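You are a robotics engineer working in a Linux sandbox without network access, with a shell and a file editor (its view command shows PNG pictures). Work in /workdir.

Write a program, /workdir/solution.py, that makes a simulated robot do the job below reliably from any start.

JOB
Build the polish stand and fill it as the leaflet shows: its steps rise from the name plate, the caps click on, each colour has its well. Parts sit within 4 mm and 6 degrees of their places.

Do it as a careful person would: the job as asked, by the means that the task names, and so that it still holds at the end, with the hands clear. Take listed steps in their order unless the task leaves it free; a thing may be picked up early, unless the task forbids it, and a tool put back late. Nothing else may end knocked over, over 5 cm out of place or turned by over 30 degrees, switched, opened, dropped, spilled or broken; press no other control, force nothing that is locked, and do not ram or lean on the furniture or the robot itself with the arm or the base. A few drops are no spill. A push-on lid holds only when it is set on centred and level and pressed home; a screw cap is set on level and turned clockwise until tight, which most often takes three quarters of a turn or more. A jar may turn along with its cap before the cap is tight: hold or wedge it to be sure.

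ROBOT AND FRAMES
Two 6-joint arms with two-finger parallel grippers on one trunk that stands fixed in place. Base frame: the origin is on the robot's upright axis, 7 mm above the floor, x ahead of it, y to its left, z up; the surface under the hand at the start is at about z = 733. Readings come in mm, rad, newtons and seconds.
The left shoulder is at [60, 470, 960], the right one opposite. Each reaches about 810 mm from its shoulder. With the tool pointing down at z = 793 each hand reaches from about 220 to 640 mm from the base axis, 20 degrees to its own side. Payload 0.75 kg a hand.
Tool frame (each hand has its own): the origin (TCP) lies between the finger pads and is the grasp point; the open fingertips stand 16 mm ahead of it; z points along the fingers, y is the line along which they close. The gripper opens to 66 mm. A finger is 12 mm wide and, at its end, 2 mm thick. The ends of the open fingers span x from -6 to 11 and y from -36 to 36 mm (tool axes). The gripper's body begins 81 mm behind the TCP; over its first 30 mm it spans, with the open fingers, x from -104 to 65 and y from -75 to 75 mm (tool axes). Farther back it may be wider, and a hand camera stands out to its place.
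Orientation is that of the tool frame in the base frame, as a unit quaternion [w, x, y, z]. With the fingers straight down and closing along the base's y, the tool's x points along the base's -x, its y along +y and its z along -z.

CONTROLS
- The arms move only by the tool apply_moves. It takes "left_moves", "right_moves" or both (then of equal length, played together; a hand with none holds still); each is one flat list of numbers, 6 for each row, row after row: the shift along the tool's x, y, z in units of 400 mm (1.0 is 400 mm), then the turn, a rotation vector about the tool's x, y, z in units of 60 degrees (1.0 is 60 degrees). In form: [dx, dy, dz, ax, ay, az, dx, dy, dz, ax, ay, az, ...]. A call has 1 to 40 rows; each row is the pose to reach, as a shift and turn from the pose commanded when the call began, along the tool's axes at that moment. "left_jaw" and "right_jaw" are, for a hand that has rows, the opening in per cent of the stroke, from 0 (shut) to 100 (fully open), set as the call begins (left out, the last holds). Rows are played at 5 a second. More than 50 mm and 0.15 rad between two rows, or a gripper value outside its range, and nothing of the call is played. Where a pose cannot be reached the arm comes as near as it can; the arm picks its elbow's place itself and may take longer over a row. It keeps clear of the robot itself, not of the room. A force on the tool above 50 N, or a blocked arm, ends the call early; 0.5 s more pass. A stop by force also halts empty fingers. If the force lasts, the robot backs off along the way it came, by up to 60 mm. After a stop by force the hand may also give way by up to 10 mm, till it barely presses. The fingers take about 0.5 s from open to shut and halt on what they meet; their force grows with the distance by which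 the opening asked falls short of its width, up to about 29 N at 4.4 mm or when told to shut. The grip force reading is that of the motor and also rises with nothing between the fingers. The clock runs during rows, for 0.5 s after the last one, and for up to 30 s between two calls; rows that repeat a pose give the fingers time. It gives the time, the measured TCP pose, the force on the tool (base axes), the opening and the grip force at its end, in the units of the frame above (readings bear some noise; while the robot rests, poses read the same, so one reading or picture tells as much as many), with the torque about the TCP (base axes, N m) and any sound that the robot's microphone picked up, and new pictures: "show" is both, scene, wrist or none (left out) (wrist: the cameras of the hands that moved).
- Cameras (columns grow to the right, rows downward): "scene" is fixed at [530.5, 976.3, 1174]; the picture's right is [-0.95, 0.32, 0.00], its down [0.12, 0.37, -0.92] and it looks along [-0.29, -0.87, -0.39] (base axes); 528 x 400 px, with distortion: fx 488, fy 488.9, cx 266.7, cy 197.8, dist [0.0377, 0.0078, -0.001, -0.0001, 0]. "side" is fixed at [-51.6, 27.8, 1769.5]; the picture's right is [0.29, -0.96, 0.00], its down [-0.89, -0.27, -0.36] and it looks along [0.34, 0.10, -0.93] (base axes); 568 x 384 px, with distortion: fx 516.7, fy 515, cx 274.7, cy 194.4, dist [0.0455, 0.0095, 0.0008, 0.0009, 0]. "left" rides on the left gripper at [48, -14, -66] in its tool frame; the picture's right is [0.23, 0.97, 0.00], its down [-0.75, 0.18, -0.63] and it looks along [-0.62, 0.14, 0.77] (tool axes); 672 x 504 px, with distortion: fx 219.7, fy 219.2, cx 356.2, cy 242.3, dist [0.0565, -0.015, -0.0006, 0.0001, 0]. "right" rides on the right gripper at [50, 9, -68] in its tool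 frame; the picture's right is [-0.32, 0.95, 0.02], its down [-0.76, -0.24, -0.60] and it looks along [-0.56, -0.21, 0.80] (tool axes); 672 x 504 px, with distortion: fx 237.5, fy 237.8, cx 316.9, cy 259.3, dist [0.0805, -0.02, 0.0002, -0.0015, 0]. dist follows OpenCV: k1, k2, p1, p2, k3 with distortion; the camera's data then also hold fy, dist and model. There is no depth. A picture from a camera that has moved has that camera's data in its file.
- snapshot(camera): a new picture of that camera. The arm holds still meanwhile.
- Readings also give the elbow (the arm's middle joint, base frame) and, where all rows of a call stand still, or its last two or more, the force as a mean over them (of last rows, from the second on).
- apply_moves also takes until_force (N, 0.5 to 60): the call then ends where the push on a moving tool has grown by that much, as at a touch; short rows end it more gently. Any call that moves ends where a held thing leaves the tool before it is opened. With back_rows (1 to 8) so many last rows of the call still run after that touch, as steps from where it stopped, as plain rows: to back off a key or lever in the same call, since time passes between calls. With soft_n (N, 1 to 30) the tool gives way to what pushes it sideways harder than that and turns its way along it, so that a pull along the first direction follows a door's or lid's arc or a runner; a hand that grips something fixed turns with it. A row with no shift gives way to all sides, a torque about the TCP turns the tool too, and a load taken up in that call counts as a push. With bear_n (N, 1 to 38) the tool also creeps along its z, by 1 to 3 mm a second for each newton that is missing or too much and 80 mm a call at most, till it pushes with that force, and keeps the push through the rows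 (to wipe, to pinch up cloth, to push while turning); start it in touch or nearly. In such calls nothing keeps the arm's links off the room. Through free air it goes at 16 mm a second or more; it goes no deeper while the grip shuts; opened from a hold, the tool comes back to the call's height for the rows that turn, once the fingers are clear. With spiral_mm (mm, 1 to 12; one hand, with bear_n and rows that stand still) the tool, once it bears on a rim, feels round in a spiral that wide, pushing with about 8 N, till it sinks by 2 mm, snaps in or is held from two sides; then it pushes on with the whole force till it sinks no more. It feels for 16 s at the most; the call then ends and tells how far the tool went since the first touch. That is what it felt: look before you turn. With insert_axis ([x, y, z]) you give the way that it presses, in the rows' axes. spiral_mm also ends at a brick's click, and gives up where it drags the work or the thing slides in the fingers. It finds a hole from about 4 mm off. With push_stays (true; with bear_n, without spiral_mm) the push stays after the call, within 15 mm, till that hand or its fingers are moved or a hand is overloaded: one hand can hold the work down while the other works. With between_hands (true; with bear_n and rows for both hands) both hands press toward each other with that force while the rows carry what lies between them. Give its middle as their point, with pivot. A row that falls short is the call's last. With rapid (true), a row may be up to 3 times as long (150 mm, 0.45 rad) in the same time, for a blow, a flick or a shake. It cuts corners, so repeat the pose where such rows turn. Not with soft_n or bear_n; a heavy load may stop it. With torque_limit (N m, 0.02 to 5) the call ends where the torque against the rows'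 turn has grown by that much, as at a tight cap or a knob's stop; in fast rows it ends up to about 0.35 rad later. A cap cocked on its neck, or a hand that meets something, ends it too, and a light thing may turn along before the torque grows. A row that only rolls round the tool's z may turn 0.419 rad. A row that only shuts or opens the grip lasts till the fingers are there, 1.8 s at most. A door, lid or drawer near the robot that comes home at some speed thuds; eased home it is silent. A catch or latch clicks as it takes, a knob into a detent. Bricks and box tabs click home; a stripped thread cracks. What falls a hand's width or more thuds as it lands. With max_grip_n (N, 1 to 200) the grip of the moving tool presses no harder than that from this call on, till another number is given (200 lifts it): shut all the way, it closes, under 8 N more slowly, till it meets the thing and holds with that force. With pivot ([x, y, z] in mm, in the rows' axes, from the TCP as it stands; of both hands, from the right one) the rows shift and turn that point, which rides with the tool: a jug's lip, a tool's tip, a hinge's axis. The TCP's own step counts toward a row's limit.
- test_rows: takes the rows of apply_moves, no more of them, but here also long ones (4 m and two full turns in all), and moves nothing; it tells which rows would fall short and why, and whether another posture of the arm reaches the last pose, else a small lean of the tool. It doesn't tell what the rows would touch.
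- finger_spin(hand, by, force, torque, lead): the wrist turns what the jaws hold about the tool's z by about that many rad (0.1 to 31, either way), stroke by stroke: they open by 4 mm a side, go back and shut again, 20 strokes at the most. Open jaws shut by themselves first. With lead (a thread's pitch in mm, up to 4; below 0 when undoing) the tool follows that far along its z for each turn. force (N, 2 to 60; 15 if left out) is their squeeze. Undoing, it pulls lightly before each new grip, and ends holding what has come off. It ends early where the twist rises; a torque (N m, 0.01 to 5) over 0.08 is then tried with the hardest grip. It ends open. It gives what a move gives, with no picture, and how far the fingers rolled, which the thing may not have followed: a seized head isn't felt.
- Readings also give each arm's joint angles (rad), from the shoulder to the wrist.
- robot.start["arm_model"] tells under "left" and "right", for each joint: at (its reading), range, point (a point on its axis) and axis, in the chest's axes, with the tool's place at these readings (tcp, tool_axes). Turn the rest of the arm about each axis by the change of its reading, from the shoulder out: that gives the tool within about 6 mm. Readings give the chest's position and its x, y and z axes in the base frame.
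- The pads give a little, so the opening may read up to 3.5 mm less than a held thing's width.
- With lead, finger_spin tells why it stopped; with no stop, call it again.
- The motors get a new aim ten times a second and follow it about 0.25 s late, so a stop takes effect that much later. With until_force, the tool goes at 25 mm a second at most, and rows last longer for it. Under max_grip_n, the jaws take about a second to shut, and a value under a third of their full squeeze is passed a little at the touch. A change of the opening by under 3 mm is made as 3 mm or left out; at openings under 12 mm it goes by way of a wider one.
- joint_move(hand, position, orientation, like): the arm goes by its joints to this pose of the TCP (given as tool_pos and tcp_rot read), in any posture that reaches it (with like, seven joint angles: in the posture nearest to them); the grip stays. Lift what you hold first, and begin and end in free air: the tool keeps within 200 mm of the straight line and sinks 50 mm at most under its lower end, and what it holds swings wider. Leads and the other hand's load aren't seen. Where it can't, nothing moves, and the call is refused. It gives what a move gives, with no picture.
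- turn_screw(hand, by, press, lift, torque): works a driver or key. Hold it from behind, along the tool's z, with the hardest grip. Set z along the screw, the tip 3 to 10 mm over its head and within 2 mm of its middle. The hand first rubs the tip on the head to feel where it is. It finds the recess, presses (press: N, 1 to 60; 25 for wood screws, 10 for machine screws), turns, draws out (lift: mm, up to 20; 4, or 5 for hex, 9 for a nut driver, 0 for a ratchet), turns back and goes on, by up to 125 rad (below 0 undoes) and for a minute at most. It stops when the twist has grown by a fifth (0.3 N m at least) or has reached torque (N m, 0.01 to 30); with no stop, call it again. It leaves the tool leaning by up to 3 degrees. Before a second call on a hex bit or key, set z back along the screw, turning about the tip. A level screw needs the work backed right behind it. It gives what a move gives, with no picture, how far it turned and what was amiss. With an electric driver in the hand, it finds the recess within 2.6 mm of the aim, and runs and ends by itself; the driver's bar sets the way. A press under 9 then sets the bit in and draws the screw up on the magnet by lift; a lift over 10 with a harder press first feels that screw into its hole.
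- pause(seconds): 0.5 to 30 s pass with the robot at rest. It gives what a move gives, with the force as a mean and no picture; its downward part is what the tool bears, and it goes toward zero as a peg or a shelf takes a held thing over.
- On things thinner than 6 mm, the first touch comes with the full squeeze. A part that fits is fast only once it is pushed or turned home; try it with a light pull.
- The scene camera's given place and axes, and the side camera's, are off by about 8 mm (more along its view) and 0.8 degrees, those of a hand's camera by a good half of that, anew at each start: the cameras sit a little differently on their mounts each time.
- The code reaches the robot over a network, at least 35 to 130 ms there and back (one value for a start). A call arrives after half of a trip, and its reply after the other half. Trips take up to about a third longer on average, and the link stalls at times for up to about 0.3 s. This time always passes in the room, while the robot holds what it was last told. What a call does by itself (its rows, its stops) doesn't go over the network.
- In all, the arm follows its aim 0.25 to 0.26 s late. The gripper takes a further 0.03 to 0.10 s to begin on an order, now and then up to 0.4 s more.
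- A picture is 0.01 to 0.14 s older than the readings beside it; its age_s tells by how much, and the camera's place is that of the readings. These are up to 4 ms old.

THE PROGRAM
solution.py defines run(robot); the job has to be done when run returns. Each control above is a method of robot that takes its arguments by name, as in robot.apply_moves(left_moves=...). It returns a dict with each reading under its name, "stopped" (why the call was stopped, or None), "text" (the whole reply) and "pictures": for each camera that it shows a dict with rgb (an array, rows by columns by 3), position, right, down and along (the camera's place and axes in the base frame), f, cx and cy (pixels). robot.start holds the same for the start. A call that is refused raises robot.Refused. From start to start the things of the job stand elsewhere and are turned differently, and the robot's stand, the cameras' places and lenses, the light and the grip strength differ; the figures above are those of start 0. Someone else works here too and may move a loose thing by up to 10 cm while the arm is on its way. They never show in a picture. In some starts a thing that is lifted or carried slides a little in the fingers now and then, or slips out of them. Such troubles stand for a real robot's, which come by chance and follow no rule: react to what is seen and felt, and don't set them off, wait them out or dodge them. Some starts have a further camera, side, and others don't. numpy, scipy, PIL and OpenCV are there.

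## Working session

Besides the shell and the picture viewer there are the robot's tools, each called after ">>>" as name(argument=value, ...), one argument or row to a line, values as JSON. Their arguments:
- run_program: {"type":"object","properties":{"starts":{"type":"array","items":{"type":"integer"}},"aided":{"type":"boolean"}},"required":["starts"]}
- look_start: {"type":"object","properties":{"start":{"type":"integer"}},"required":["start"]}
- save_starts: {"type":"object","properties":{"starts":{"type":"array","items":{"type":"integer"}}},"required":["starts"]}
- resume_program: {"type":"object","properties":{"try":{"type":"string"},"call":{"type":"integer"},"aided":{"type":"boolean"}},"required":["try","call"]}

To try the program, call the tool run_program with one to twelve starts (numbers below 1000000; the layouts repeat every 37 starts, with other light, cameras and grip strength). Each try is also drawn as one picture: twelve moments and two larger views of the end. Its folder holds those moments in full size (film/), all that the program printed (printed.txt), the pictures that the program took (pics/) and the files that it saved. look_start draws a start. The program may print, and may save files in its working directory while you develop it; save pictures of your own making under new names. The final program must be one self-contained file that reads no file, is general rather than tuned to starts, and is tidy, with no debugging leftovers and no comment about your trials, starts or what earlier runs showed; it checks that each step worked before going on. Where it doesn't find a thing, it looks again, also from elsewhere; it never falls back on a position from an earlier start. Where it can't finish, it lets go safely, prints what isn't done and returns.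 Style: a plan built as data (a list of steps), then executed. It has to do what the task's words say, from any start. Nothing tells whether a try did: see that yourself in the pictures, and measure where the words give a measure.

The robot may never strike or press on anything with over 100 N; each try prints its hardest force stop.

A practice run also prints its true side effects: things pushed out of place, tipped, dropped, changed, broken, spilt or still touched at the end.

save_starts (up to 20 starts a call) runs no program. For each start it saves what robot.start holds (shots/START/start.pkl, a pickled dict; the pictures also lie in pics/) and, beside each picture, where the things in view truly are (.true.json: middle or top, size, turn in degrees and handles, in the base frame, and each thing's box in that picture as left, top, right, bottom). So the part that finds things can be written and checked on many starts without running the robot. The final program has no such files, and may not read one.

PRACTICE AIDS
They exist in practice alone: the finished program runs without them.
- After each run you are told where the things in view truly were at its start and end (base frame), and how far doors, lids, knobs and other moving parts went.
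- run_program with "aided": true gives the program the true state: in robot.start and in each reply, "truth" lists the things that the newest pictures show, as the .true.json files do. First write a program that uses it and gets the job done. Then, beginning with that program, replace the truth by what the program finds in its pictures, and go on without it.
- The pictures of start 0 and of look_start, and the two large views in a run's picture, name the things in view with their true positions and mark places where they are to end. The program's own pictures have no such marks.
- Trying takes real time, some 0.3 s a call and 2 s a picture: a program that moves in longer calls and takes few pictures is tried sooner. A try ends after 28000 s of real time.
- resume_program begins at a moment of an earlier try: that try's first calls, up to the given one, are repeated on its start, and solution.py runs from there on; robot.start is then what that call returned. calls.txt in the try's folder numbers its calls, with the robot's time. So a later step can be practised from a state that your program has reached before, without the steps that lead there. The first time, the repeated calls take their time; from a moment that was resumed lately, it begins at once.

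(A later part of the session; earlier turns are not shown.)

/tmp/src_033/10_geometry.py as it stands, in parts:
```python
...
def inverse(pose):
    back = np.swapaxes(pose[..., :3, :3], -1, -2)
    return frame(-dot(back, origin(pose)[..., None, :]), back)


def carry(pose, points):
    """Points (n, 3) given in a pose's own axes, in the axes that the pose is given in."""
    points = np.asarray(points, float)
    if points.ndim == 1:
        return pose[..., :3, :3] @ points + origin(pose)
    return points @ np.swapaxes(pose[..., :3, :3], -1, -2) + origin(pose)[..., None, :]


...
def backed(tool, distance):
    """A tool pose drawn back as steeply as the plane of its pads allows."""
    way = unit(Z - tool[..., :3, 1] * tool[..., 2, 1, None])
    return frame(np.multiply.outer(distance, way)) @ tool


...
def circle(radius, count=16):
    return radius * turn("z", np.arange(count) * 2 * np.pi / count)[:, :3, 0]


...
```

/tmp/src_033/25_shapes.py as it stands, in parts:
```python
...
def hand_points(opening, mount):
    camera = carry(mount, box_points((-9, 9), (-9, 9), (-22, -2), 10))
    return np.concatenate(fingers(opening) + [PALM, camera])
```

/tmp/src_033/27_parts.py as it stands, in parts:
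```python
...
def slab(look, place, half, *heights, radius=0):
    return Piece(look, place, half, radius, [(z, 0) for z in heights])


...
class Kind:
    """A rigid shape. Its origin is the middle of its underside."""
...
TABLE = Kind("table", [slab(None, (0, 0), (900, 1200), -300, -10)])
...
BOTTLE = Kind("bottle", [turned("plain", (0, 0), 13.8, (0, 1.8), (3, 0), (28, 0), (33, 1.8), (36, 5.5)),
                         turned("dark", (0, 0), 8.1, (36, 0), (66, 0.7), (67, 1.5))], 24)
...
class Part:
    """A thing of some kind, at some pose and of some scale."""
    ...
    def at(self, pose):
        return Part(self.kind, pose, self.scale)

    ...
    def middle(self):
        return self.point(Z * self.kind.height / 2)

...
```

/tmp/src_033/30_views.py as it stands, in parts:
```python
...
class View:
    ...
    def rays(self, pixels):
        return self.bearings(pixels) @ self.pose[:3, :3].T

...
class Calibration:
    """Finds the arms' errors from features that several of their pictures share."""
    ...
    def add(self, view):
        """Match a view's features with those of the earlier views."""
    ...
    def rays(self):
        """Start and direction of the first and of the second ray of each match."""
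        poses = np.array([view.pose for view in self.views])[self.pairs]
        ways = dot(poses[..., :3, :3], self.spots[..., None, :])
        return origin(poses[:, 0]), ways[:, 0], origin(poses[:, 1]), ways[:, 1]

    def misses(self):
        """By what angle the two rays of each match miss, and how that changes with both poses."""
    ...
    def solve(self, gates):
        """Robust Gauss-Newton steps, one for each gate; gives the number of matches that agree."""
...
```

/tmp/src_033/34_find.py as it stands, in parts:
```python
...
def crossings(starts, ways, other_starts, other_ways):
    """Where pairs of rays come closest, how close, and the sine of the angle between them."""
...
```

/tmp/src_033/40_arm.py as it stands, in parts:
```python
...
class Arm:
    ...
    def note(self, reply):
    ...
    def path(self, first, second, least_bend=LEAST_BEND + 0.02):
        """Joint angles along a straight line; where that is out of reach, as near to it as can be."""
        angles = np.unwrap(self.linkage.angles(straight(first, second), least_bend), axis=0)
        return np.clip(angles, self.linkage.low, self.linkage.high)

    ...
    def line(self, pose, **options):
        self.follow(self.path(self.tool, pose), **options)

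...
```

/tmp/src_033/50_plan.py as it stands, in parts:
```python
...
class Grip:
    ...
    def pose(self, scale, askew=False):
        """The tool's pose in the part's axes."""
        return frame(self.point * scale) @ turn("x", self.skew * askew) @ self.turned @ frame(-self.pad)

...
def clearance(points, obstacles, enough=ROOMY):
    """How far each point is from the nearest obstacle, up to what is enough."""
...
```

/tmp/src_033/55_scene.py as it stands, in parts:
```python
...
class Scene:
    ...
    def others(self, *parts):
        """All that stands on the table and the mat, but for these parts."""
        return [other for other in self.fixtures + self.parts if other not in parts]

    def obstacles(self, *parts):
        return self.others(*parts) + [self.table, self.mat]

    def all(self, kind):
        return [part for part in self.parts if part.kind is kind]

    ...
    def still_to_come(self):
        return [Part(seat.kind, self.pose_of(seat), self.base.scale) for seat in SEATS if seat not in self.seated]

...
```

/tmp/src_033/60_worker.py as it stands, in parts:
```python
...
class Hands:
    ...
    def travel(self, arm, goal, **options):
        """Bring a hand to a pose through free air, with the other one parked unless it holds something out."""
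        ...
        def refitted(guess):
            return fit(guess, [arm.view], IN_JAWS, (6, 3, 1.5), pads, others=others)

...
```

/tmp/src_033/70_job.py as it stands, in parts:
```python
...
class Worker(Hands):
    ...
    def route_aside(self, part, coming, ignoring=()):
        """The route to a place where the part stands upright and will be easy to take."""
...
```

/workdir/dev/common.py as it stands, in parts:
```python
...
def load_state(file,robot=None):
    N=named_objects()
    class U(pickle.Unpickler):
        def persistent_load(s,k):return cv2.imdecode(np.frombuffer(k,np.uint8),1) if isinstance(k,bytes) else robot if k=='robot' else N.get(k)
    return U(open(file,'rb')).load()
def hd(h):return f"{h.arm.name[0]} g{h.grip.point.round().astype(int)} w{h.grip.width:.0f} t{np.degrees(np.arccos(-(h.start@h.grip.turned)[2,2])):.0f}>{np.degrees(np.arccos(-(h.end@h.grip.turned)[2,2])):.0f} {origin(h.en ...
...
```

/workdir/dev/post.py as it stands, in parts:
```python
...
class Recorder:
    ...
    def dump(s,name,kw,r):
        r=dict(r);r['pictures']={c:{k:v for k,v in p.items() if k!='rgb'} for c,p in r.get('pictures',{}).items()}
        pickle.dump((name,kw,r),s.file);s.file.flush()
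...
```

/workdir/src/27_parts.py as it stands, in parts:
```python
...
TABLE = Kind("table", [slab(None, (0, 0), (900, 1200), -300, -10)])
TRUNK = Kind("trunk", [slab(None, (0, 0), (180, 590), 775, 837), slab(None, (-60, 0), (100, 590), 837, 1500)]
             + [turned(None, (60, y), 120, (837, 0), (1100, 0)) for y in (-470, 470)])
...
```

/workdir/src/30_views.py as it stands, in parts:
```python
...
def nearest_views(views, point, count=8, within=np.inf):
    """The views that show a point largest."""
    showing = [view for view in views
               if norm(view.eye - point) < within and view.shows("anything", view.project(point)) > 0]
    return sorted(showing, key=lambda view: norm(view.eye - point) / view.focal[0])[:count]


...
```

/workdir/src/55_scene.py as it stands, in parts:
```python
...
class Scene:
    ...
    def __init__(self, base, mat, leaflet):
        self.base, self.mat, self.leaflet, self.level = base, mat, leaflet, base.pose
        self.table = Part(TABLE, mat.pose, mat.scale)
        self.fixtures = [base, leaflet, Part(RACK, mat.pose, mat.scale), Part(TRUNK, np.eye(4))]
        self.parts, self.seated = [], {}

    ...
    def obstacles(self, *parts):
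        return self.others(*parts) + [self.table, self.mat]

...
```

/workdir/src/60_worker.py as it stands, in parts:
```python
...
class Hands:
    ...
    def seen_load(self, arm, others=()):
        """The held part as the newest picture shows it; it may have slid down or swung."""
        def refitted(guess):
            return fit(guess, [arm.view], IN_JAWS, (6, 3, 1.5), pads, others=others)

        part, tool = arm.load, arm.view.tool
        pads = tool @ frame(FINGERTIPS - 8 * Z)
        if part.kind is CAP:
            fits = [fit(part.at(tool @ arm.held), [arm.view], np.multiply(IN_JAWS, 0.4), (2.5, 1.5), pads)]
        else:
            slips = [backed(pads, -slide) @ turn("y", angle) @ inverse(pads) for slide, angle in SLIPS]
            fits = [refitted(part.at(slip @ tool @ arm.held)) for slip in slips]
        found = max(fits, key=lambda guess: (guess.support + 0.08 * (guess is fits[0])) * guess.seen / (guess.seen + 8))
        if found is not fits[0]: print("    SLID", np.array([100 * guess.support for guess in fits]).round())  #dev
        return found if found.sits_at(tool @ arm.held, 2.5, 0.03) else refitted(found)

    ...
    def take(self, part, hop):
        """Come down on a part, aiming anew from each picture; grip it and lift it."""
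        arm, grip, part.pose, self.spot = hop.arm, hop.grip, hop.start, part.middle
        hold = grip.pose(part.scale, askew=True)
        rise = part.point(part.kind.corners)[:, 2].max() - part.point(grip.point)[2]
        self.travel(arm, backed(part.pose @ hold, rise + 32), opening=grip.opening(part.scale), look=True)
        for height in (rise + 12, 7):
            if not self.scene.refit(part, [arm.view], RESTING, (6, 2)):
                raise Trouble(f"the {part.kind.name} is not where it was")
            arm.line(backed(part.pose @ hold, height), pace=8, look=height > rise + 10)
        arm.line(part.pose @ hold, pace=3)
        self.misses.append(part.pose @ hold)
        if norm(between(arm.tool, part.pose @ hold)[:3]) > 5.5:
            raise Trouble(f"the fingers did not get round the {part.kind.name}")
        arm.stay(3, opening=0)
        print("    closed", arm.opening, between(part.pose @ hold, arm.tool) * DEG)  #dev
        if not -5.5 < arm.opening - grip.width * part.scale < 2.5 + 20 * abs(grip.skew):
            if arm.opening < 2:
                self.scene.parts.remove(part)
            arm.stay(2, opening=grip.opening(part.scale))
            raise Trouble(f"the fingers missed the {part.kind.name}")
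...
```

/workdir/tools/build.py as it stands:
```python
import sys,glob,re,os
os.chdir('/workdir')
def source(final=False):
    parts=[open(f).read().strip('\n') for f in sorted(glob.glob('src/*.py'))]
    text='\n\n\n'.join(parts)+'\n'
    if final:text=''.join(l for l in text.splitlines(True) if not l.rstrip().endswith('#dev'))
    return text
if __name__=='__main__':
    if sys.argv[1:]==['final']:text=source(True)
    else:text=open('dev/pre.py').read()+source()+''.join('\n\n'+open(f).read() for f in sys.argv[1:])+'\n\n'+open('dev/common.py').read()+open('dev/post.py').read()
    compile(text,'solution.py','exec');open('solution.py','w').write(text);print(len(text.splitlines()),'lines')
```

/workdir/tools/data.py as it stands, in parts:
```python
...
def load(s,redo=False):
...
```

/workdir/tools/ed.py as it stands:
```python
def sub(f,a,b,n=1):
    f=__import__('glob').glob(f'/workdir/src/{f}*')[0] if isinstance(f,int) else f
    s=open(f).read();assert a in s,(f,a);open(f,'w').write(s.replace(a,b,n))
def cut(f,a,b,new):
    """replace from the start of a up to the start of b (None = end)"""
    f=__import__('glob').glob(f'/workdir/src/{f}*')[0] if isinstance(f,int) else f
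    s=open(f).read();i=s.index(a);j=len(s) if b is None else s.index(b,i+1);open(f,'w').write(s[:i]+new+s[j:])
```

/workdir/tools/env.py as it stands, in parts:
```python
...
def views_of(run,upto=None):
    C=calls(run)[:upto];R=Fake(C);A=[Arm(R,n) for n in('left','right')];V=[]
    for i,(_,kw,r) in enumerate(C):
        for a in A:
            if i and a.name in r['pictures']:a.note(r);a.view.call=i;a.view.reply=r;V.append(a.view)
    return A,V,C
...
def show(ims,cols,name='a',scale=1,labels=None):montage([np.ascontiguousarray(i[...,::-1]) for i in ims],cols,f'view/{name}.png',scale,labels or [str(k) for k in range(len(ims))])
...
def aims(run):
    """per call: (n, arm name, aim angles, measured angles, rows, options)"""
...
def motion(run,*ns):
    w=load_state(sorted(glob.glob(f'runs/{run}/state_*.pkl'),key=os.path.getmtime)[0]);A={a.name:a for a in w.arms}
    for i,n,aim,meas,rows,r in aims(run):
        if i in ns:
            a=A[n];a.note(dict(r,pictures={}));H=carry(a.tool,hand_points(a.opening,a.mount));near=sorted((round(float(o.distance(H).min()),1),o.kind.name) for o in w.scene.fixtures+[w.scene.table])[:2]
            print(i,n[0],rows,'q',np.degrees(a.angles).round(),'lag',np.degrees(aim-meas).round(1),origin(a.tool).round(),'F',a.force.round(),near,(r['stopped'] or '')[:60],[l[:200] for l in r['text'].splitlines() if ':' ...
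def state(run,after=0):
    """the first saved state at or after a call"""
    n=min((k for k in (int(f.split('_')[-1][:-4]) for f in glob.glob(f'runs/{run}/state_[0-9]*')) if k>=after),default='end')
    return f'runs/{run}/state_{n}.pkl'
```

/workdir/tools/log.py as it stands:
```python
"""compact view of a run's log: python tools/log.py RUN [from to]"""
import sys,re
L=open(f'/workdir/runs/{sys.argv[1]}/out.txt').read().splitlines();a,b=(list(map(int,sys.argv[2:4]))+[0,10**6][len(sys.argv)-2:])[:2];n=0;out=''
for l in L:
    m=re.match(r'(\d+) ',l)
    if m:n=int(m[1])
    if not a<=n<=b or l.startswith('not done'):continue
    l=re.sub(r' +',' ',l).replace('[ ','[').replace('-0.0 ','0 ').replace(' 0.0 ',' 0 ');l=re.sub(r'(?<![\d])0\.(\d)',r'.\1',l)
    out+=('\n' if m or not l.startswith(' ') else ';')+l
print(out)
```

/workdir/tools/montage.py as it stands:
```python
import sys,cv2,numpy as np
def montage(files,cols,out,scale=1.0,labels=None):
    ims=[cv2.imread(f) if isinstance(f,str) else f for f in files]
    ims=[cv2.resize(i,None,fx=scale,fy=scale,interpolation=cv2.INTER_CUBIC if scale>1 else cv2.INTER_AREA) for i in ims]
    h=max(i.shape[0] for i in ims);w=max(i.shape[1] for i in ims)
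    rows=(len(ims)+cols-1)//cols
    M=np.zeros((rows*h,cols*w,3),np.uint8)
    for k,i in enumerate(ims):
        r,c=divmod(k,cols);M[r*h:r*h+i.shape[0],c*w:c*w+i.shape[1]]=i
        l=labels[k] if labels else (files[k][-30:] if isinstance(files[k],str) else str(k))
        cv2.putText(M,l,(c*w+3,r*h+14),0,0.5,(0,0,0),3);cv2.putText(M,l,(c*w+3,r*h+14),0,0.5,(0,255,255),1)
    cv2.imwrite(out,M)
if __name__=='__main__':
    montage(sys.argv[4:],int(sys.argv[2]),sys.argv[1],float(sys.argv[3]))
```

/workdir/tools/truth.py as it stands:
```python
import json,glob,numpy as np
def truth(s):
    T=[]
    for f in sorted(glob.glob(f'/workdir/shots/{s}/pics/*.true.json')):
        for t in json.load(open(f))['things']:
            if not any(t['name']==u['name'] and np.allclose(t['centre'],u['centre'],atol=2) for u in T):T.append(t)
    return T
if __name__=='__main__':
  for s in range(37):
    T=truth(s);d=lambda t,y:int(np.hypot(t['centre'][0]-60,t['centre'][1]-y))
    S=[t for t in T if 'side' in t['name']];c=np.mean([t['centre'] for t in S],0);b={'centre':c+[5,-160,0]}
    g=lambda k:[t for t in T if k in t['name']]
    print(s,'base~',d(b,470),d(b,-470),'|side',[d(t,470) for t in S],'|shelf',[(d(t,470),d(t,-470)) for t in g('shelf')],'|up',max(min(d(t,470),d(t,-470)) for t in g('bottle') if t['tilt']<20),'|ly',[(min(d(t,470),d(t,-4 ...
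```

View /workdir/view/a.png

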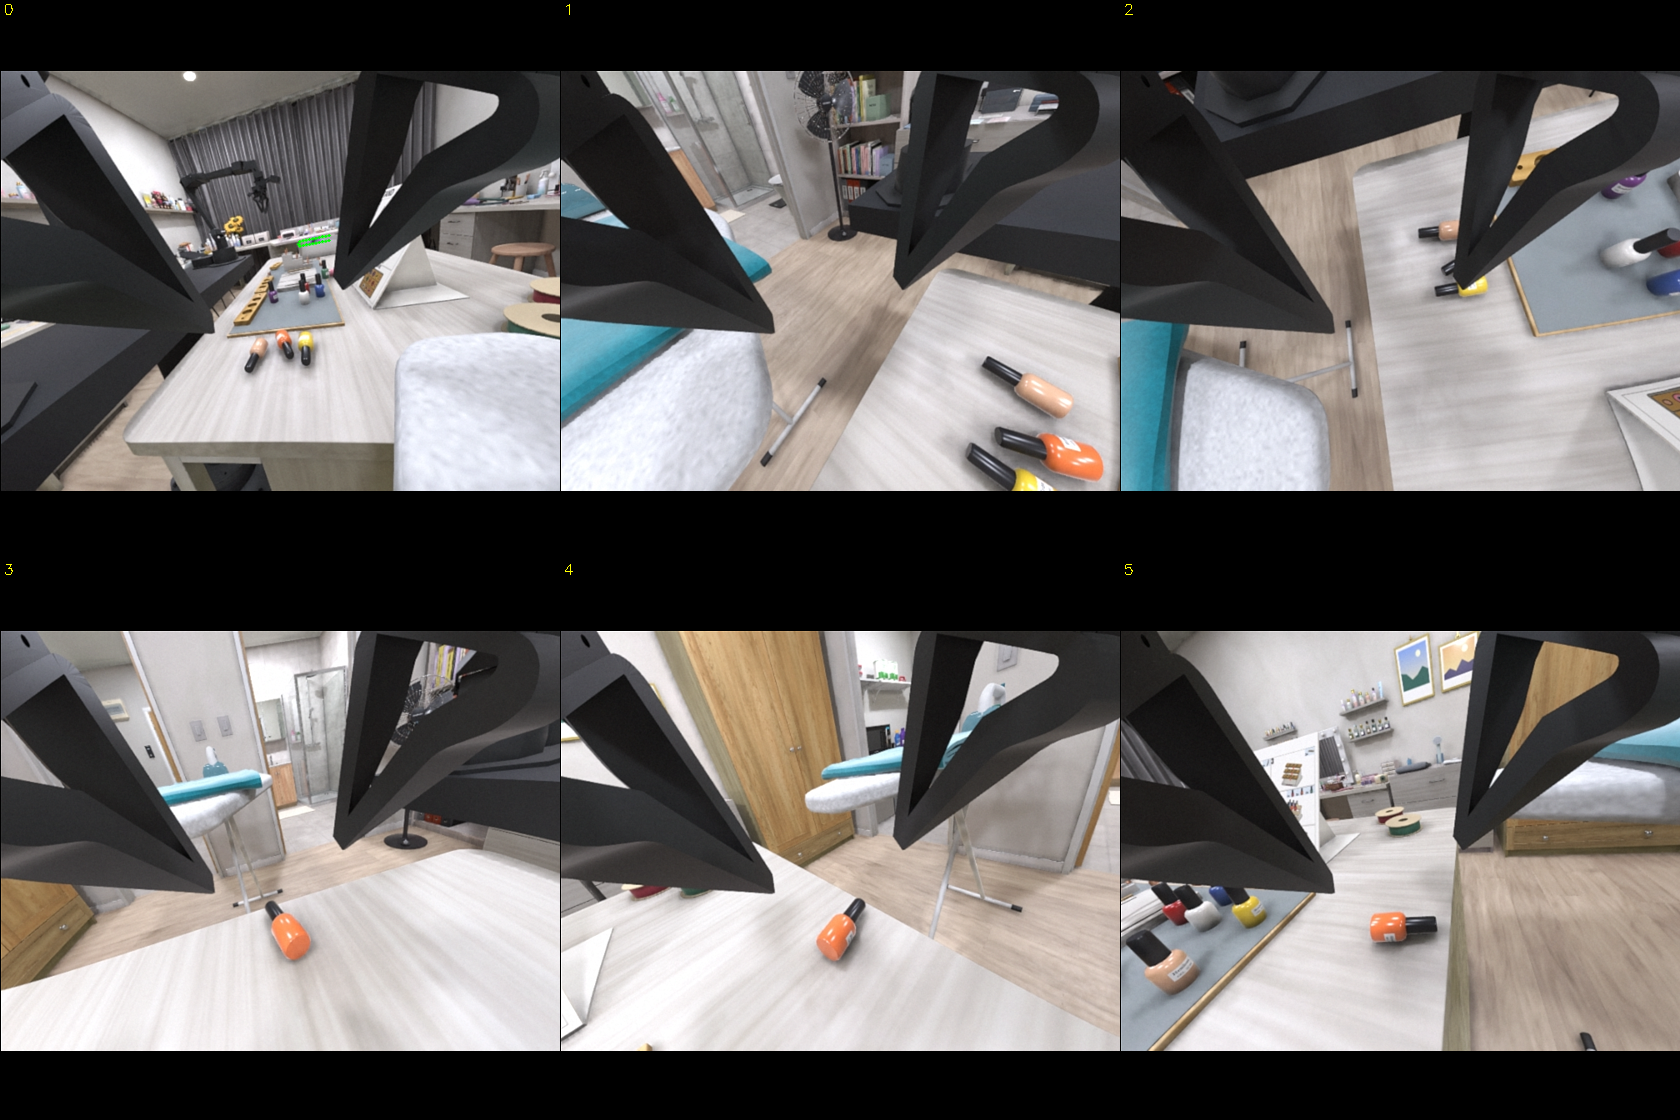

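```bash
cd /workdir && sed -n 128,215p src/30_views.py; cat > tools/cloud.py <<'E'
from env import *
def cloud(run):
    f=f'runs/{run}/cloud.pkl'
    if os.path.exists(f):return pickle.load(open(f,'rb'))
    A,V,C=views_of(run,45);cal=Calibration(A)
    for v in V:cal.add(v)
    cal.solve([0.08, 0.04, 0.02, 0.01, 0.005, 0.003, 0.002, 0.002, 0.002])
    P,miss,sine=crossings(*cal.rays());w=load_state(state(run,0))
    out=(P,miss,sine,w.scene.mat.pose);pickle.dump(out,open(f,'wb'));return out
if __name__=='__main__':
    ims=[]
    for run in sys.argv[1:]:
        P,miss,sine,M=cloud(run);P=P[(miss<1.5)&(sine>0.12)];h=P[:,2]-M[2,3]+10
        im=np.full((300,600,3),255,np.uint8)
        px=lambda p:(int(300-p[1]/4),int(290-p[0]/4))
        for y in range(-1200,1201,200):cv2.line(im,px((0,y)),px((1200,y)),(225,225,225))
        for x in range(0,1201,200):cv2.line(im,px((x,-1200)),px((x,1200)),(225,225,225))
        for p,hh in sorted(zip(map(tuple,P),h),key=lambda t:t[1]):
            if -15<hh<400:cv2.circle(im,px(p),1,(190,190,190) if hh<15 else (0,170,0) if hh<80 else (0,0,255) if hh<130 else (255,0,0) if hh<200 else (200,0,200),-1)
        cv2.polylines(im,[np.array([px(p) for p in carry(M,[(-160,-325,0),(103,-325,0),(103,325,0),(-160,325,0)])])],True,(0,0,0))
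        ims.append(im)
    show(ims,3,labels=sys.argv[1:])
E
time ./py tools/cloud.py $(ls runs | grep ^033_)
```

```text
def root_codes(view):
    codes = view.codes.astype(np.float32)
    return np.sqrt(codes / np.maximum(codes.sum(1, keepdims=True), 1))


class Calibration:
    """Finds the arms' errors from features that several of their pictures share."""

    def __init__(self, arms):
        self.arms, self.views = arms, []
        self.pairs, self.spots = np.zeros((0, 2), int), np.zeros((0, 2, 3))

    def add(self, view):
        """Match a view's features with those of the earlier views."""
        if not view.find_features():
            return
        codes, rows = root_codes(view), np.arange(len(view.spots))
        for index, other in enumerate(self.views):
            likeness = codes @ root_codes(other).T
            mate = likeness.argmax(1)
            best = likeness[rows, mate]
            mutual = likeness.max(0)[mate] == best
            likeness[rows, mate] = 0
            doubt = (1 - best) / np.maximum(1 - likeness.max(1), 1e-6)
            good = np.flatnonzero(mutual & (doubt < 0.55))
            if len(good) >= 8:
                good = good[np.linspace(0, len(good) - 1, min(len(good), 50)).astype(int)]
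                self.pairs = np.r_[self.pairs, [[len(self.views), index]] * len(good)]
                self.spots = np.r_[self.spots, np.stack([view.spots[good], other.spots[mate[good]]], 1)]
        self.views.append(view)

    def rays(self):
        """Start and direction of the first and of the second ray of each match."""
        poses = np.array([view.pose for view in self.views])[self.pairs]
        ways = dot(poses[..., :3, :3], self.spots[..., None, :])
        return origin(poses[:, 0]), ways[:, 0], origin(poses[:, 1]), ways[:, 1]

    def misses(self):
        """By what angle the two rays of each match miss, and how that changes with both poses."""
        first, a, second, b = self.rays()
        span = second - first
        turn_a, turn_b = np.cross(a, np.cross(b, span)), np.cross(b, np.cross(span, a))
        size = np.sqrt(dot(turn_a, turn_a) + dot(turn_b, turn_b)) + 5
        normal = np.cross(a, b)
        shift = normal - unit(span) * dot(normal, unit(span))[:, None]
        return dot(span, normal) / size, np.c_[-shift, turn_a, shift, turn_b] / size[:, None]

    def sensitivity(self):
        """How every view's pose changes with the arms' errors."""
        table = np.zeros((len(self.views), 6, len(self.arms), len(ERROR_SIZE)))
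        for block, view in zip(table, self.views):
            joints = view.arm.linkage.rates(view.arm.true_angles(view.angles), view.eye)
            block[:, self.arms.index(view.arm)] = np.c_[
                joints, joints * (view.angles - MID_POSTURE), np.kron(np.eye(2), view.pose[:3, :3])]
        return table.reshape(6 * len(self.views), -1)

    def solve(self, gates):
        """Robust Gauss-Newton steps, one for each gate; gives the number of matches that agree."""
        count = len(self.views)
        columns = (self.pairs[:, :, None] * 6 + np.arange(6)).ravel()
        prior = np.r_[np.tile(ERROR_SIZE, len(self.arms)), np.tile(VIEW_SLACK, count)] ** -2
        for gate in gates:
            miss, slope = self.misses()
            weight = 1 / (1 + (miss / gate) ** 2) / max(gate, 0.002)
            rows = csr_matrix(((slope * weight[:, None]).ravel(), columns, np.arange(len(miss) + 1) * 12),
                              (len(miss), 6 * count))
            curve, pull = (rows.T @ rows).toarray(), rows.T @ (miss * weight)
            link = self.sensitivity()
            mixed = link.T @ curve
            now = np.concatenate([arm.errors for arm in self.arms] + [view.extra for view in self.views])
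            now = now - np.linalg.solve(np.block([[mixed @ link, mixed], [mixed.T, curve]]) + np.diag(prior),
                                        np.r_[link.T @ pull, pull] + prior * now)
            for arm, errors in zip(self.arms, now[:-6 * count].reshape(len(self.arms), -1)):
                arm.errors = errors
            for view, extra in zip(self.views, now[-6 * count:].reshape(-1, 6)):
                view.extra = extra
                view.locate()
        return int(np.sum(abs(self.misses()[0]) < 0.002))
real	1m10.258s
user	1m4.417s
sys	0m4.074s
```

View /workdir/view/a.png

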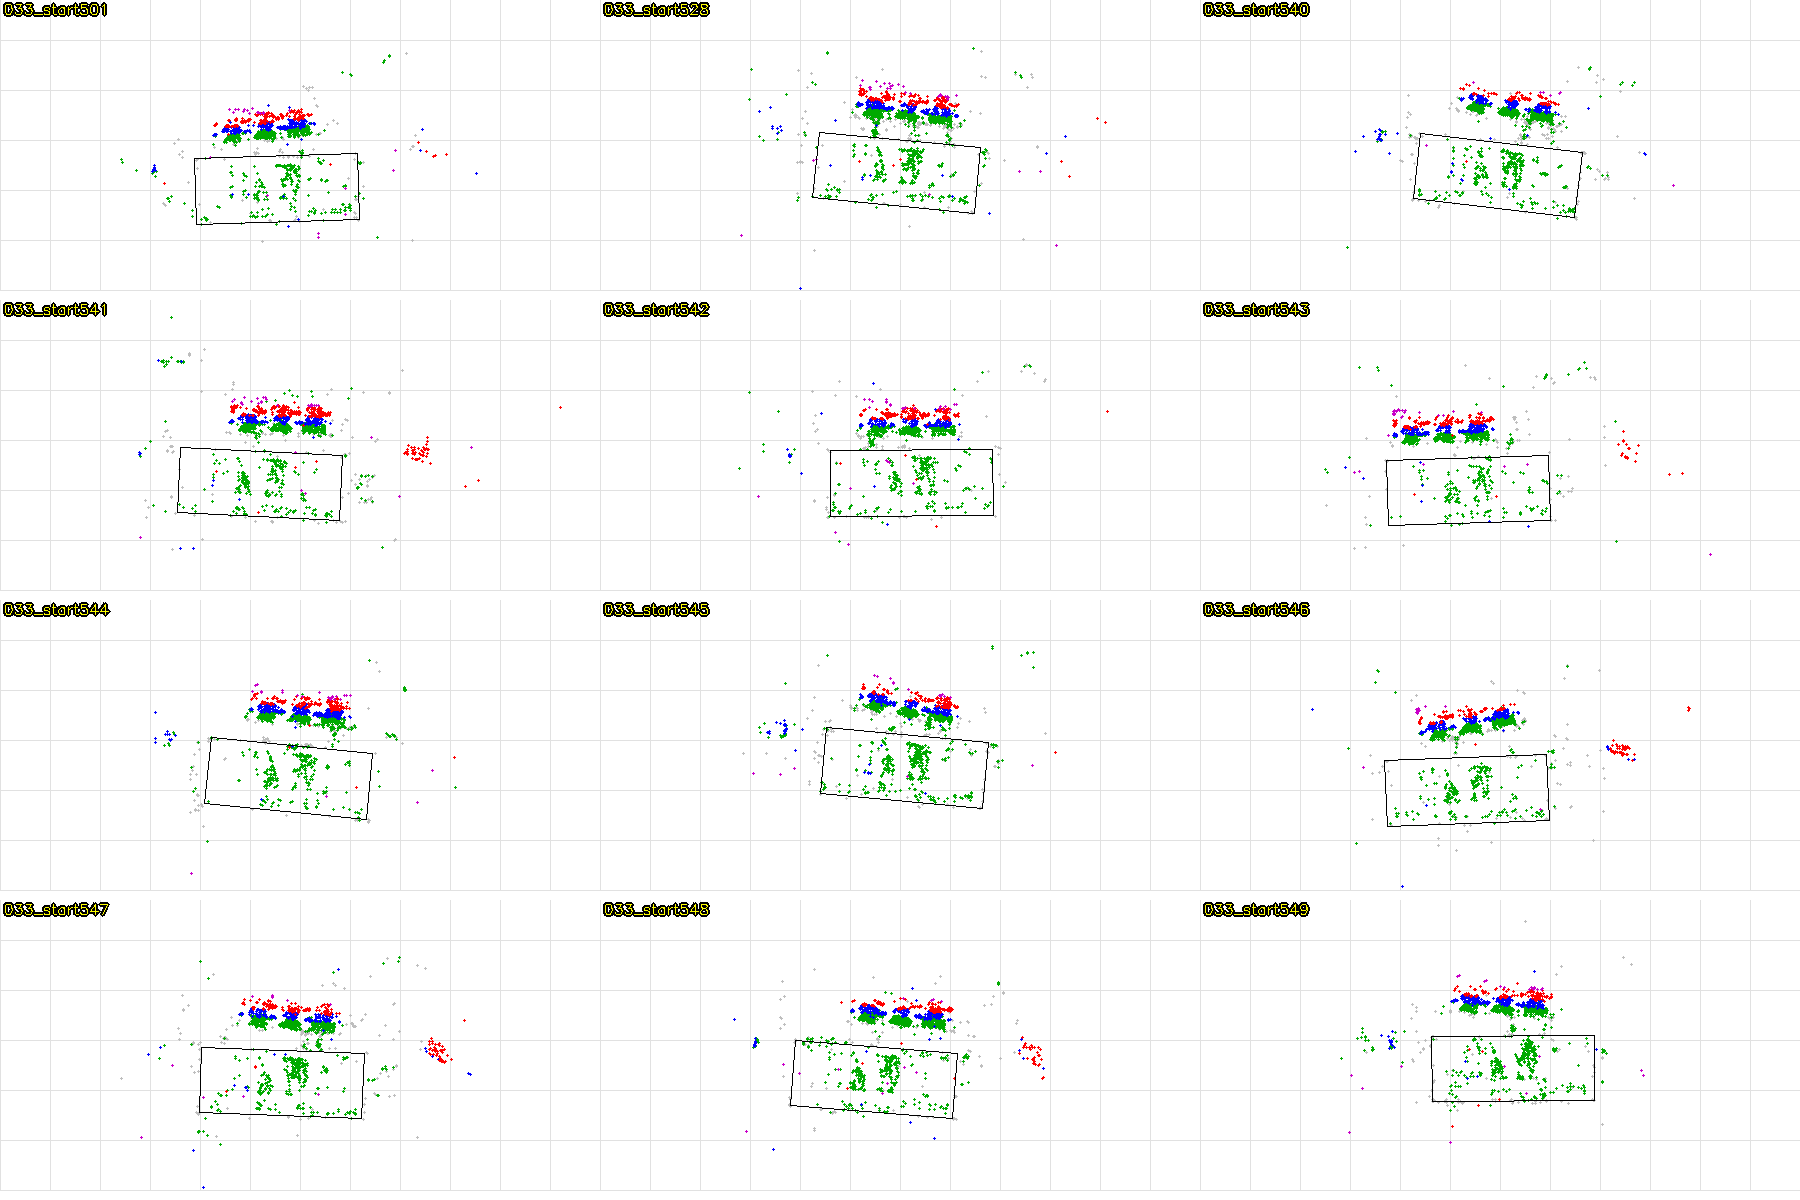

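```bash
cd /workdir && ./py - <<'E'
from cloud import *
for run in sorted(os.path.basename(d) for d in glob.glob('runs/033_*')):
    P,miss,sine,M=cloud(run);P=P[(miss<1.5)&(sine>0.12)];L=carry(inverse(M),P)
    w=load_state(state(run,0));sc=w.scene
    k=(L[:,1]<-480)&(L[:,1]>-760)&(L[:,2]>100)&(L[:,2]<180)&(abs(L[:,0]-170)<150)
    Q=P[(L[:,2]>15)&(L[:,2]<400)&(abs(P[:,1])<900)&(P[:,0]>150)&(P[:,0]<850)];Q=Q[clearance(Q,sc.obstacles())>20]
    lab=connected_components(cKDTree(Q).sparse_distance_matrix(cKDTree(Q),30))[1]
    print(run,k.sum(),*( (L[k].min(0).round(),L[k].max(0).round()) if k.any() else ()),'|',[(n,Q[lab==l].mean(0).round()) for l,n in Counter(lab).most_common(4) if n>=3])
run='033_start541';P,miss,sine,M=cloud(run);P=P[(miss<1.5)&(sine>0.12)];P=P[(P[:,1]<-390)&(P[:,2]>850)&(P[:,2]<920)&(P[:,1]>-560)];print(P.min(0),P.max(0))
w=load_state(state(run,103));a=w.arms[1]
for i,n,aim,meas,rows,r in aims(run):
    if i in(104,112):
        a.note(dict(r,pictures={}));H=hand_points(a.opening,a.mount);d,j=cKDTree(P).query(carry(a.tool,H));print(i,d.min(),H[d.argmin()],P[j[d.argmin()]])
E
```

```text
033_start501 7 [  86. -680.  117.] [ 194. -572.  134.] | []
033_start528 4 [  22. -687.  122.] [ 107. -588.  145.] | []
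033_start540 2 [ 121. -577.  115.] [ 123. -571.  120.] | [(4, array([ 826., -485.,  772.])), (3, array([633., 472., 858.])), (3, array([ 660., -164.,  789.]))]
033_start541 68 [  85. -677.  123.] [ 190. -572.  137.] | [(67, array([ 549., -467.,  882.]))]
033_start542 0 | [(4, array([514.,  49., 961.]))]
033_start543 18 [  67. -685.  122.] [ 186. -605.  147.] | [(7, array([ 536., -499.,  884.])), (7, array([ 579., -503.,  888.])), (3, array([ 848., -179.,  779.]))]
033_start544 1 [ 119. -652.  131.] [ 119. -652.  131.] | [(18, array([ 804., -418.,  764.])), (3, array([626., 533., 855.]))]
033_start545 1 [  89. -598.  124.] [  89. -598.  124.] | [(3, array([659., 458., 856.]))]
033_start546 61 [  66. -675.  106.] [ 148. -570.  130.] | [(61, array([ 560., -478.,  883.])), (3, array([ 725., -756.,  914.]))]
033_start547 56 [  33. -752.  109.] [ 245. -569.  156.] | [(54, array([ 551., -548.,  884.])), (4, array([638., -98., 828.])), (3, array([493., 178., 893.]))]
033_start548 43 [  25. -675.  116.] [ 184. -569.  147.] | [(41, array([ 538., -530.,  878.])), (4, array([ 827., -394.,  769.]))]
033_start549 0 | []
[ 504.51 -522.43  873.85] [ 610.29 -419.52  888.59]
104 1.6046358056014207 [ 60.14   6.62 -73.98] [ 541.54 -429.66  881.19]
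112 3.2560749064199115 [ 63.04  16.75 -82.34] [ 543.44 -480.73  882.03]
```

```bash
cd /workdir && ./py - <<'E'
from ed import *
sub(27,'''TRUNK = Kind(''','''OFF_TABLE = Kind("room past the table's end, where furniture stands", [slab(None, (200, -900), (230, 352), 60, 150)])
TRUNK = Kind(''')
sub(55,"        self.table = Part(TABLE, mat.pose, mat.scale)\n","        self.surroundings = [mat, Part(TABLE, mat.pose, mat.scale), Part(OFF_TABLE, mat.pose)]\n")
sub(55,"return self.others(*parts) + [self.table, self.mat]","return self.others(*parts) + self.surroundings")
E
grep -n "\.table" src/* tools/*.py | cut -c1-120; python tools/log.py 033_start544 275 312 | cut -c1-170; python tools/log.py 033_start545 392 425 | cut -c1-170
```

```text
tools/env.py:99:            a=A[n];a.note(dict(r,pictures={}));H=carry(a.tool,hand_points(a.opening,a.mount));near=sorte

276 press left [.0 0 -1.0] [-.1 -.2 1.8 -.3 0 -.0]; push 8 [.5 -.6 -.8] [5.0 -3.9 12.5]; HEARD snap; push 13 [.8 .7 -1.9] [-6.4 5.1 14.1]
280 STEP put on the right cap of the top shelf cpu 42
280 HOP cap [592.1 411.8 743.9] yaw 3.0 tilt .5 s 1.039 sup .68 n 109 1.5 l g[1 0 6] w15 t30>30 [509 -39 854]; refit cap [.7 .2 0 0 0 -.4] .52 15; refit cap [-.4 .1 -.1 0
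293 TROUBLE put on the right cap of the top shelf: the cap does not sit right
293 STEP find the parts cpu 42; stand [1.3 -.4 1.3 -.1 -.2 .1] .70 1564; refit bottle [.6 .4 .4 -.2 -.2 .7] .90 59; refit bottle [.4 0 0 0 .0 -.5] .62 45; refit bottle [.
298 STOCK 4 [0, 0, 0, 0]
298 STEP put on the right cap of the top shelf cpu 43
298 STEP click on the right cap of the top shelf cpu 43; stand [-.5 0 .2 .1 -.2 .0] .86 433; refit shelf [-.1 .3 .1 .1 0 -.1] .87 197
301 press right [.2 .2 -.9] [-1.0 -.6 .2 0 0 -.0]; push 8 [-1.0 -2.2 -1.0] [-10.4 -10.8 9.7]; HEARD snap; push 13 [-.4 -1.2 -2.1] [-10.8 -10.7 15.2]
305 STEP put on the left cap of the top shelf cpu 43
305 HOP cap [602.1 341.8 753.9] yaw -4.9 tilt .2 s 1.039 sup .74 n 108 1.1 l g[0 0 6] w15 t15>15 [526 119 855]; refit cap [.5 -.2 -.1 0 0 .0] .68 16; refit cap [.0 0 0 0 

395 HOP cap [400.9 28.8 759.9] yaw -50.3 tilt 1.4 s 1.003 sup .89 n 104 1.3 r g[0 0 6] w15 t14>15 [548 -102 856]; refit cap [.5 -.7 -.1 -.1 -.1 .1] .72 30; refit cap [.1 
409 TROUBLE put on the right cap of the top shelf: the cap does not sit right
409 STEP find the parts cpu 50; stand [-.7 -.7 1.1 .1 -.2 -.2] .71 1061; refit bottle [-.7 .4 0 .1 0 -.7] .77 65; refit bottle [-.4 .6 -.2 0 -.2 -.3] .75 41; refit bottle
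415 STOCK 4 [0, 0, 0, 0]
415 STEP put on the right cap of the top shelf cpu 51
415 STEP click on the right cap of the top shelf cpu 51; stand [.5 .2 -.7 0 .2 .2] .79 396; refit shelf [0 .1 .1 0 0 -.0] .83 176
418 press right [.3 .2 -.9] [.6 -.7 .4 0 -.3 -.3]; push 8 [.1 -1.3 -1.4] [.2 -.6 11.3]; push 13 [-.1 -1.8 -1.6] [3.4 2.6 18.3]; HEARD snap; push 18 [.2 -2.7 -2.4] [-10.9 
423 STEP put on the left cap of the top shelf cpu 51
423 HOP cap [639.9 287.4 758.0] yaw 7.2 tilt .4 s 1.003 sup .80 n 116 1.4 l g[1 0 6] w15 t30>30 [561 53 855]; refit cap [-.1 -.1 0 0 .1 -.3] .74 20; refit cap [.3 -.3 -.1
```

```bash
cd /workdir && sed -i 's/+\[w.scene.table\]//' tools/env.py; python tools/log.py 033_start549 110 175 | cut -c1-1800; echo; python tools/log.py 033_start548 385 405 | cut -c1-700; echo;  python tools/log.py 033_start547 118 150 | cut -c1-900
```

```text
122 HOP side [515.0 -31.6 831.1] yaw 90.8 tilt 1.4 s .994 sup .68 n 958 1.5 r g[8 0 48] w8 t30>30 [515 -128 766]; refit side [-.8 .3 .3 0 .9 .2] .77 110; refit side [0 .1 .1 0 .1 -.0] .76 112; closed 6.7 [-.2 -.8 -2.8 -.3 .1 .3]; lift [1.1 -1.6 14.1 -.4 .1 .1] [11.4 8.4 -7.9]; load [.6 .8 -1.9 -.1 .9 .2] .85 89; stand [.4 -.1 .1 0 0 -.4] .65 31; load [.3 .2 .1 0 .3 .0] .86 91; stand [.0 0 .2 0 .0 .1] .91 34; above [-1.1 -.3 12.8 .1 .3 -.4]; in 4.3 [1.6 1.7 11.0 0 -.7 .4] [-3.3 -1.6 11.1]; load [-.2 .4 -.2 -.2 -.5 .0] .85 87; stand [.2 .1 0 0 0 .0] .86 34; above [.8 1.1 13.5 .1 .2 .1]; in 4.3 [1.8 1.9 11.2 .1 -.5 .4] [-2.6 -3.0 10.5]; load [-.9 -.1 .6 0 -1.3 -.1] .85 87; stand [-.5 -.2 .4 0 0 .1] .93 34; above [-.8 -.2 13.3 -.3 .1 .2]; in 4.3 [1.6 2.0 11.3 -.1 -.8 .3] [-2.7 -2.8 11.3]; load [-.4 -.2 -.4 .1 -.1 .0] .85 87; stand [.6 -.1 -.2 0 0 -.1] .92 33; above [-.4 -.1 13.2 .2 .1 -.3]; in 4.3 [1.2 1.6 11.2 .2 -.5 .5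] [-5.4 -5.0 9.6]; load [-.4 .3 1.0 -.1 -1.4 .2] .83 86; stand [-.1 .1 -.1 0 0 .0] .92 34; above [-.8 -1.4 13.5 -.1 .3 -.5]; in 4.3 [1.4 1.4 10.5 0 -.7 .0] [-2.3 -1.1 10.9]
152 TROUBLE fit the right side: the side does not go in
152 STEP find the parts cpu 32; load [-1.9 0 .4 .2 -2.7 .1] .76 84; let go [1.2 -1.4 1.2 -.2 -.1 -.2] seen [1.3 -1.7 -.2 -1.2 .8 -.3] .81 259; stand [.0 .4 -.8 0 -.1 .2] .86 410; refit bottle [.5 .3 -.1 .1 .5 -.4] .77 48; refit bottle [.2 .1 0 .1 .1 1.2] .65 59; refit bottle [-.6 .2 .5 -.1 .3 .1] .75 73; refit bottle [-.2 -.1 0 -.1 .2 -1.5] .80 66; refit cap [-.3 .6 0 0 0 -.0] .54 12
165 STOCK 4 [0, 0, 0, 0]
165 STEP fit the right side cpu 33
165 HOP side [518.3 -72.8 830.9] yaw 60.2 tilt .5 s .994 sup .68 n 958 1.2 r g[8 0 48] w8 t15>15 [516 -128 766]; refit side [-.1 0 .1 -.1 .3 -.2] .79 116; refit side [-.4 .1 .2 0 .1 .1] .82 116; closed 6.7 [-.8 -1.5 -3.6 -.5 .2 .2]; lift [-2.0 -.5 11.2 -.4 .6 -.1] [4.4 4.0 -7.8]; load [1.1 1.0 -1.8 -.1 1.3 .2] .85 79; stand [-.6 -.1 .9 0 .0 -.0] .62 39; load [0 .2 -.8 0 0 -.0] .86 77; stand [.5 -.2 -.2 0 0 .0] .91 30; above [-1.1 .7 12.4 0 .4 -.1]; in 4.3 [-2.4 .9 2.3 -.1 .3 -.1] [-2.8 -1.7 3.4]; swung 1.0; let go [-2.2 .8 1.2 -.2 .2 -.4] seen [-1.4 .1 -.2 0 -.1 -.4] .85 270; stand [-.9 -.5 .7 .1 0 -.0] .82 31


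386 STEP put in the left bottle of the middle shelf cpu 58
386 HOP bottle [450.0 -100.3 784.9] yaw -4.1 tilt .2 s 1.013 sup .75 n 390 1.9 l g[0 0 52] w16 t30>30 [472 145 818]; refit bottle [-.8 .1 .8 -.1 0 -1.4] .84 104; refit bottle [.4 .1 .1 -.1 0 -2.6] .82 113
391 TROUBLE put in the left bottle of the middle shelf: the fingers did not get round the bottle
391 STEP find the parts cpu 58; stand [.7 -.7 -.6 0 -.1 -.4] .77 364; refit bottle [-.9 .4 -.5 0 .1 .1] .75 31
396 STOCK 4 [0, 0, 0, 0]
396 STEP put in the left bottle of the middle shelf cpu 58
396 HOP bottle [449.4 -100.3 785.1] yaw -52.2 tilt .2 s 1.013 sup .75 n 390 1.8 l g[0 0 52] w16 t30>30 [473 144 817]; refit bottle [-.1 -.4 .4 .1 .1 -.2] .93 52; refit bottle [-.1 -.1 .5 0 .1 .6] .91 58; closed 15.2 [-.4 .3 -3.0 .1 .1 -.2]; load [.1 .1 -.2 0 0 -.0] .88 27; stand [-.8 0 -.3 0 .0 .3] .73 114; refit shelf [.2 .2 .1 0 0 .1] .67 49; load [.1 0 -.1 0 0 -.0] .88 28; stand [.3 0 .1 0 0 .0] .75 129; refit shelf [.2 .2 .1 0 0 .1] .72 62; above [-.5 -.2 8.5 .2 .2 -.0]; in 2.7 [-.6 0 .9 .1 0 .1] [-1.9 2.4 1.4]; swung .4; let go [-.1 -1.1 1.0 -.3 -.2 .2] seen [.3 -.8 .9 -.8 0 .2] .85 117; stand [.4 .5 .7 .1 .2 .0] .70 152


122 HOP bottle [796.8 -430.2 760.9] yaw 90.3 tilt 91.1 s 1.031 sup .66 n 217 2.7 r g[0 0 51] w16 t46>45 [469 -156 758]; refit bottle [.2 -.2 .9 0 -.1 .1] .85 100; refit bottle [-.2 -.2 -.2 0 .2 -.2] .85 82; closed 15.3 [-.6 -.2 -.6 .1 .1 -.0]; SLID [65.0 80.0 64.0 3.0 82.0 96.0 60.0 96.0]; load [-10.1 .1 -5.4 0 -8.6 .0] .96 5; let go [1.4 -.5 2.6 -.2 -.4 .1] seen [1.1 -3.1 1.9 2.5 -2.6 .2] .19 48
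134 TROUBLE lay the parts out: the bottle did not stay where it was put
134 STEP find the parts cpu 45; stand [.2 -.4 -.2 .1 -.1 .0] .98 232; refit shelf [.5 -.5 .1 -.2 0 .0] .93 133; refit bottle [-.5 -.1 .2 0 .2 -.3] .86 75; refit bottle [.0 .4 0 0 -.2 -.4] .14 217
149 STOCK 4 [0, 0, 0, 0]
149 STEP lay the parts out cpu 47
149 HOP bottle [593.9 -80.1 760.8] yaw 128.0 tilt 92.2 s 1.031 sup .87 n 434 5.2 r g[0 0 17] w28 t35>37 [349 -234 773]L | r g[0 0 17] w28 t30>60 [528 -240 757]; refit bottle [1.1 .1 -.2 0 -.1 -.2] .81 88; refit bottle [1.2 -.1 -.3 0 .0 -.1] .69 82; closed 26.7 [-.9 -1.2 -2.9 -.3 .3 -.4]; load [.5 -.3 -1.4 0 1.2 -.1] .93 31; let go [.4 .4 -.7 0 -.1 -.1] seen [1.0 .2 -1.2 -.3 .9 1.9] .78 153
```

```bash
cd /workdir && ./py - <<'E'
from ed import *
sub(60,"""        self.misses.append(part.pose @ hold)
        if norm(""","""        if norm(""")
sub(60,"""        self.travel(arm, backed(part.pose @ hold, rise + 32)""","""        self.misses.append(part.pose @ hold)
        self.travel(arm, backed(part.pose @ hold, rise + 32)""")
sub(60,"""            fits = [refitted(part.at(slip @ tool @ arm.held)) for slip in slips]
""","""            fits = [refitted(part.at(slip @ tool @ arm.held)) for slip in slips]
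            fits[1:] = [guess for guess in fits[1:] if guess.seen > 11]
""")
E
./py - <<'E'
from env import *
w=load_state(state('033_start541',103));sc=w.scene;sc.surroundings=[sc.mat,sc.table,Part(OFF_TABLE,sc.mat.pose)]
b=[p for p in sc.all(BOTTLE) if p.middle[1]<-340][0]
r=w.route_aside(b,sc.still_to_come());print(r.cost,[hd(h) for h in r.hops]);h=r.hops[0];print((h.start@h.grip.pose(b.scale))[:3])
E
python tools/build.py; cat tools/resume.sh
```

```text
4.758602157256163 ['r g[ 0  0 17] w28 t44>45 [ 354 -161  766]L', 'r g[ 0  0 49] w16 t21>75 [ 355 -147  752]']
[[  -0.13    0.98    0.12  480.94]
 [   0.71    0.18   -0.68 -331.65]
 [  -0.69   -0.     -0.72  765.5 ]]
2297 lines
# usage: sh tools/resume.sh RUN CALL  -> builds a program that goes on from that saved state
cat > /workdir/exp/e_resume.py <<X
_plain_run=run
def run(robot):
    w=load_state('/workdir/runs/$1/state_$2.pkl',robot)
    for a in w.arms:a.astray=True
    w.done.add(STOCK)
    Worker.__init__=lambda s,r:s.__dict__.update(w.__dict__)
    _plain_run(robot)
X
cd /workdir; python tools/build.py exp/e_resume.py
```

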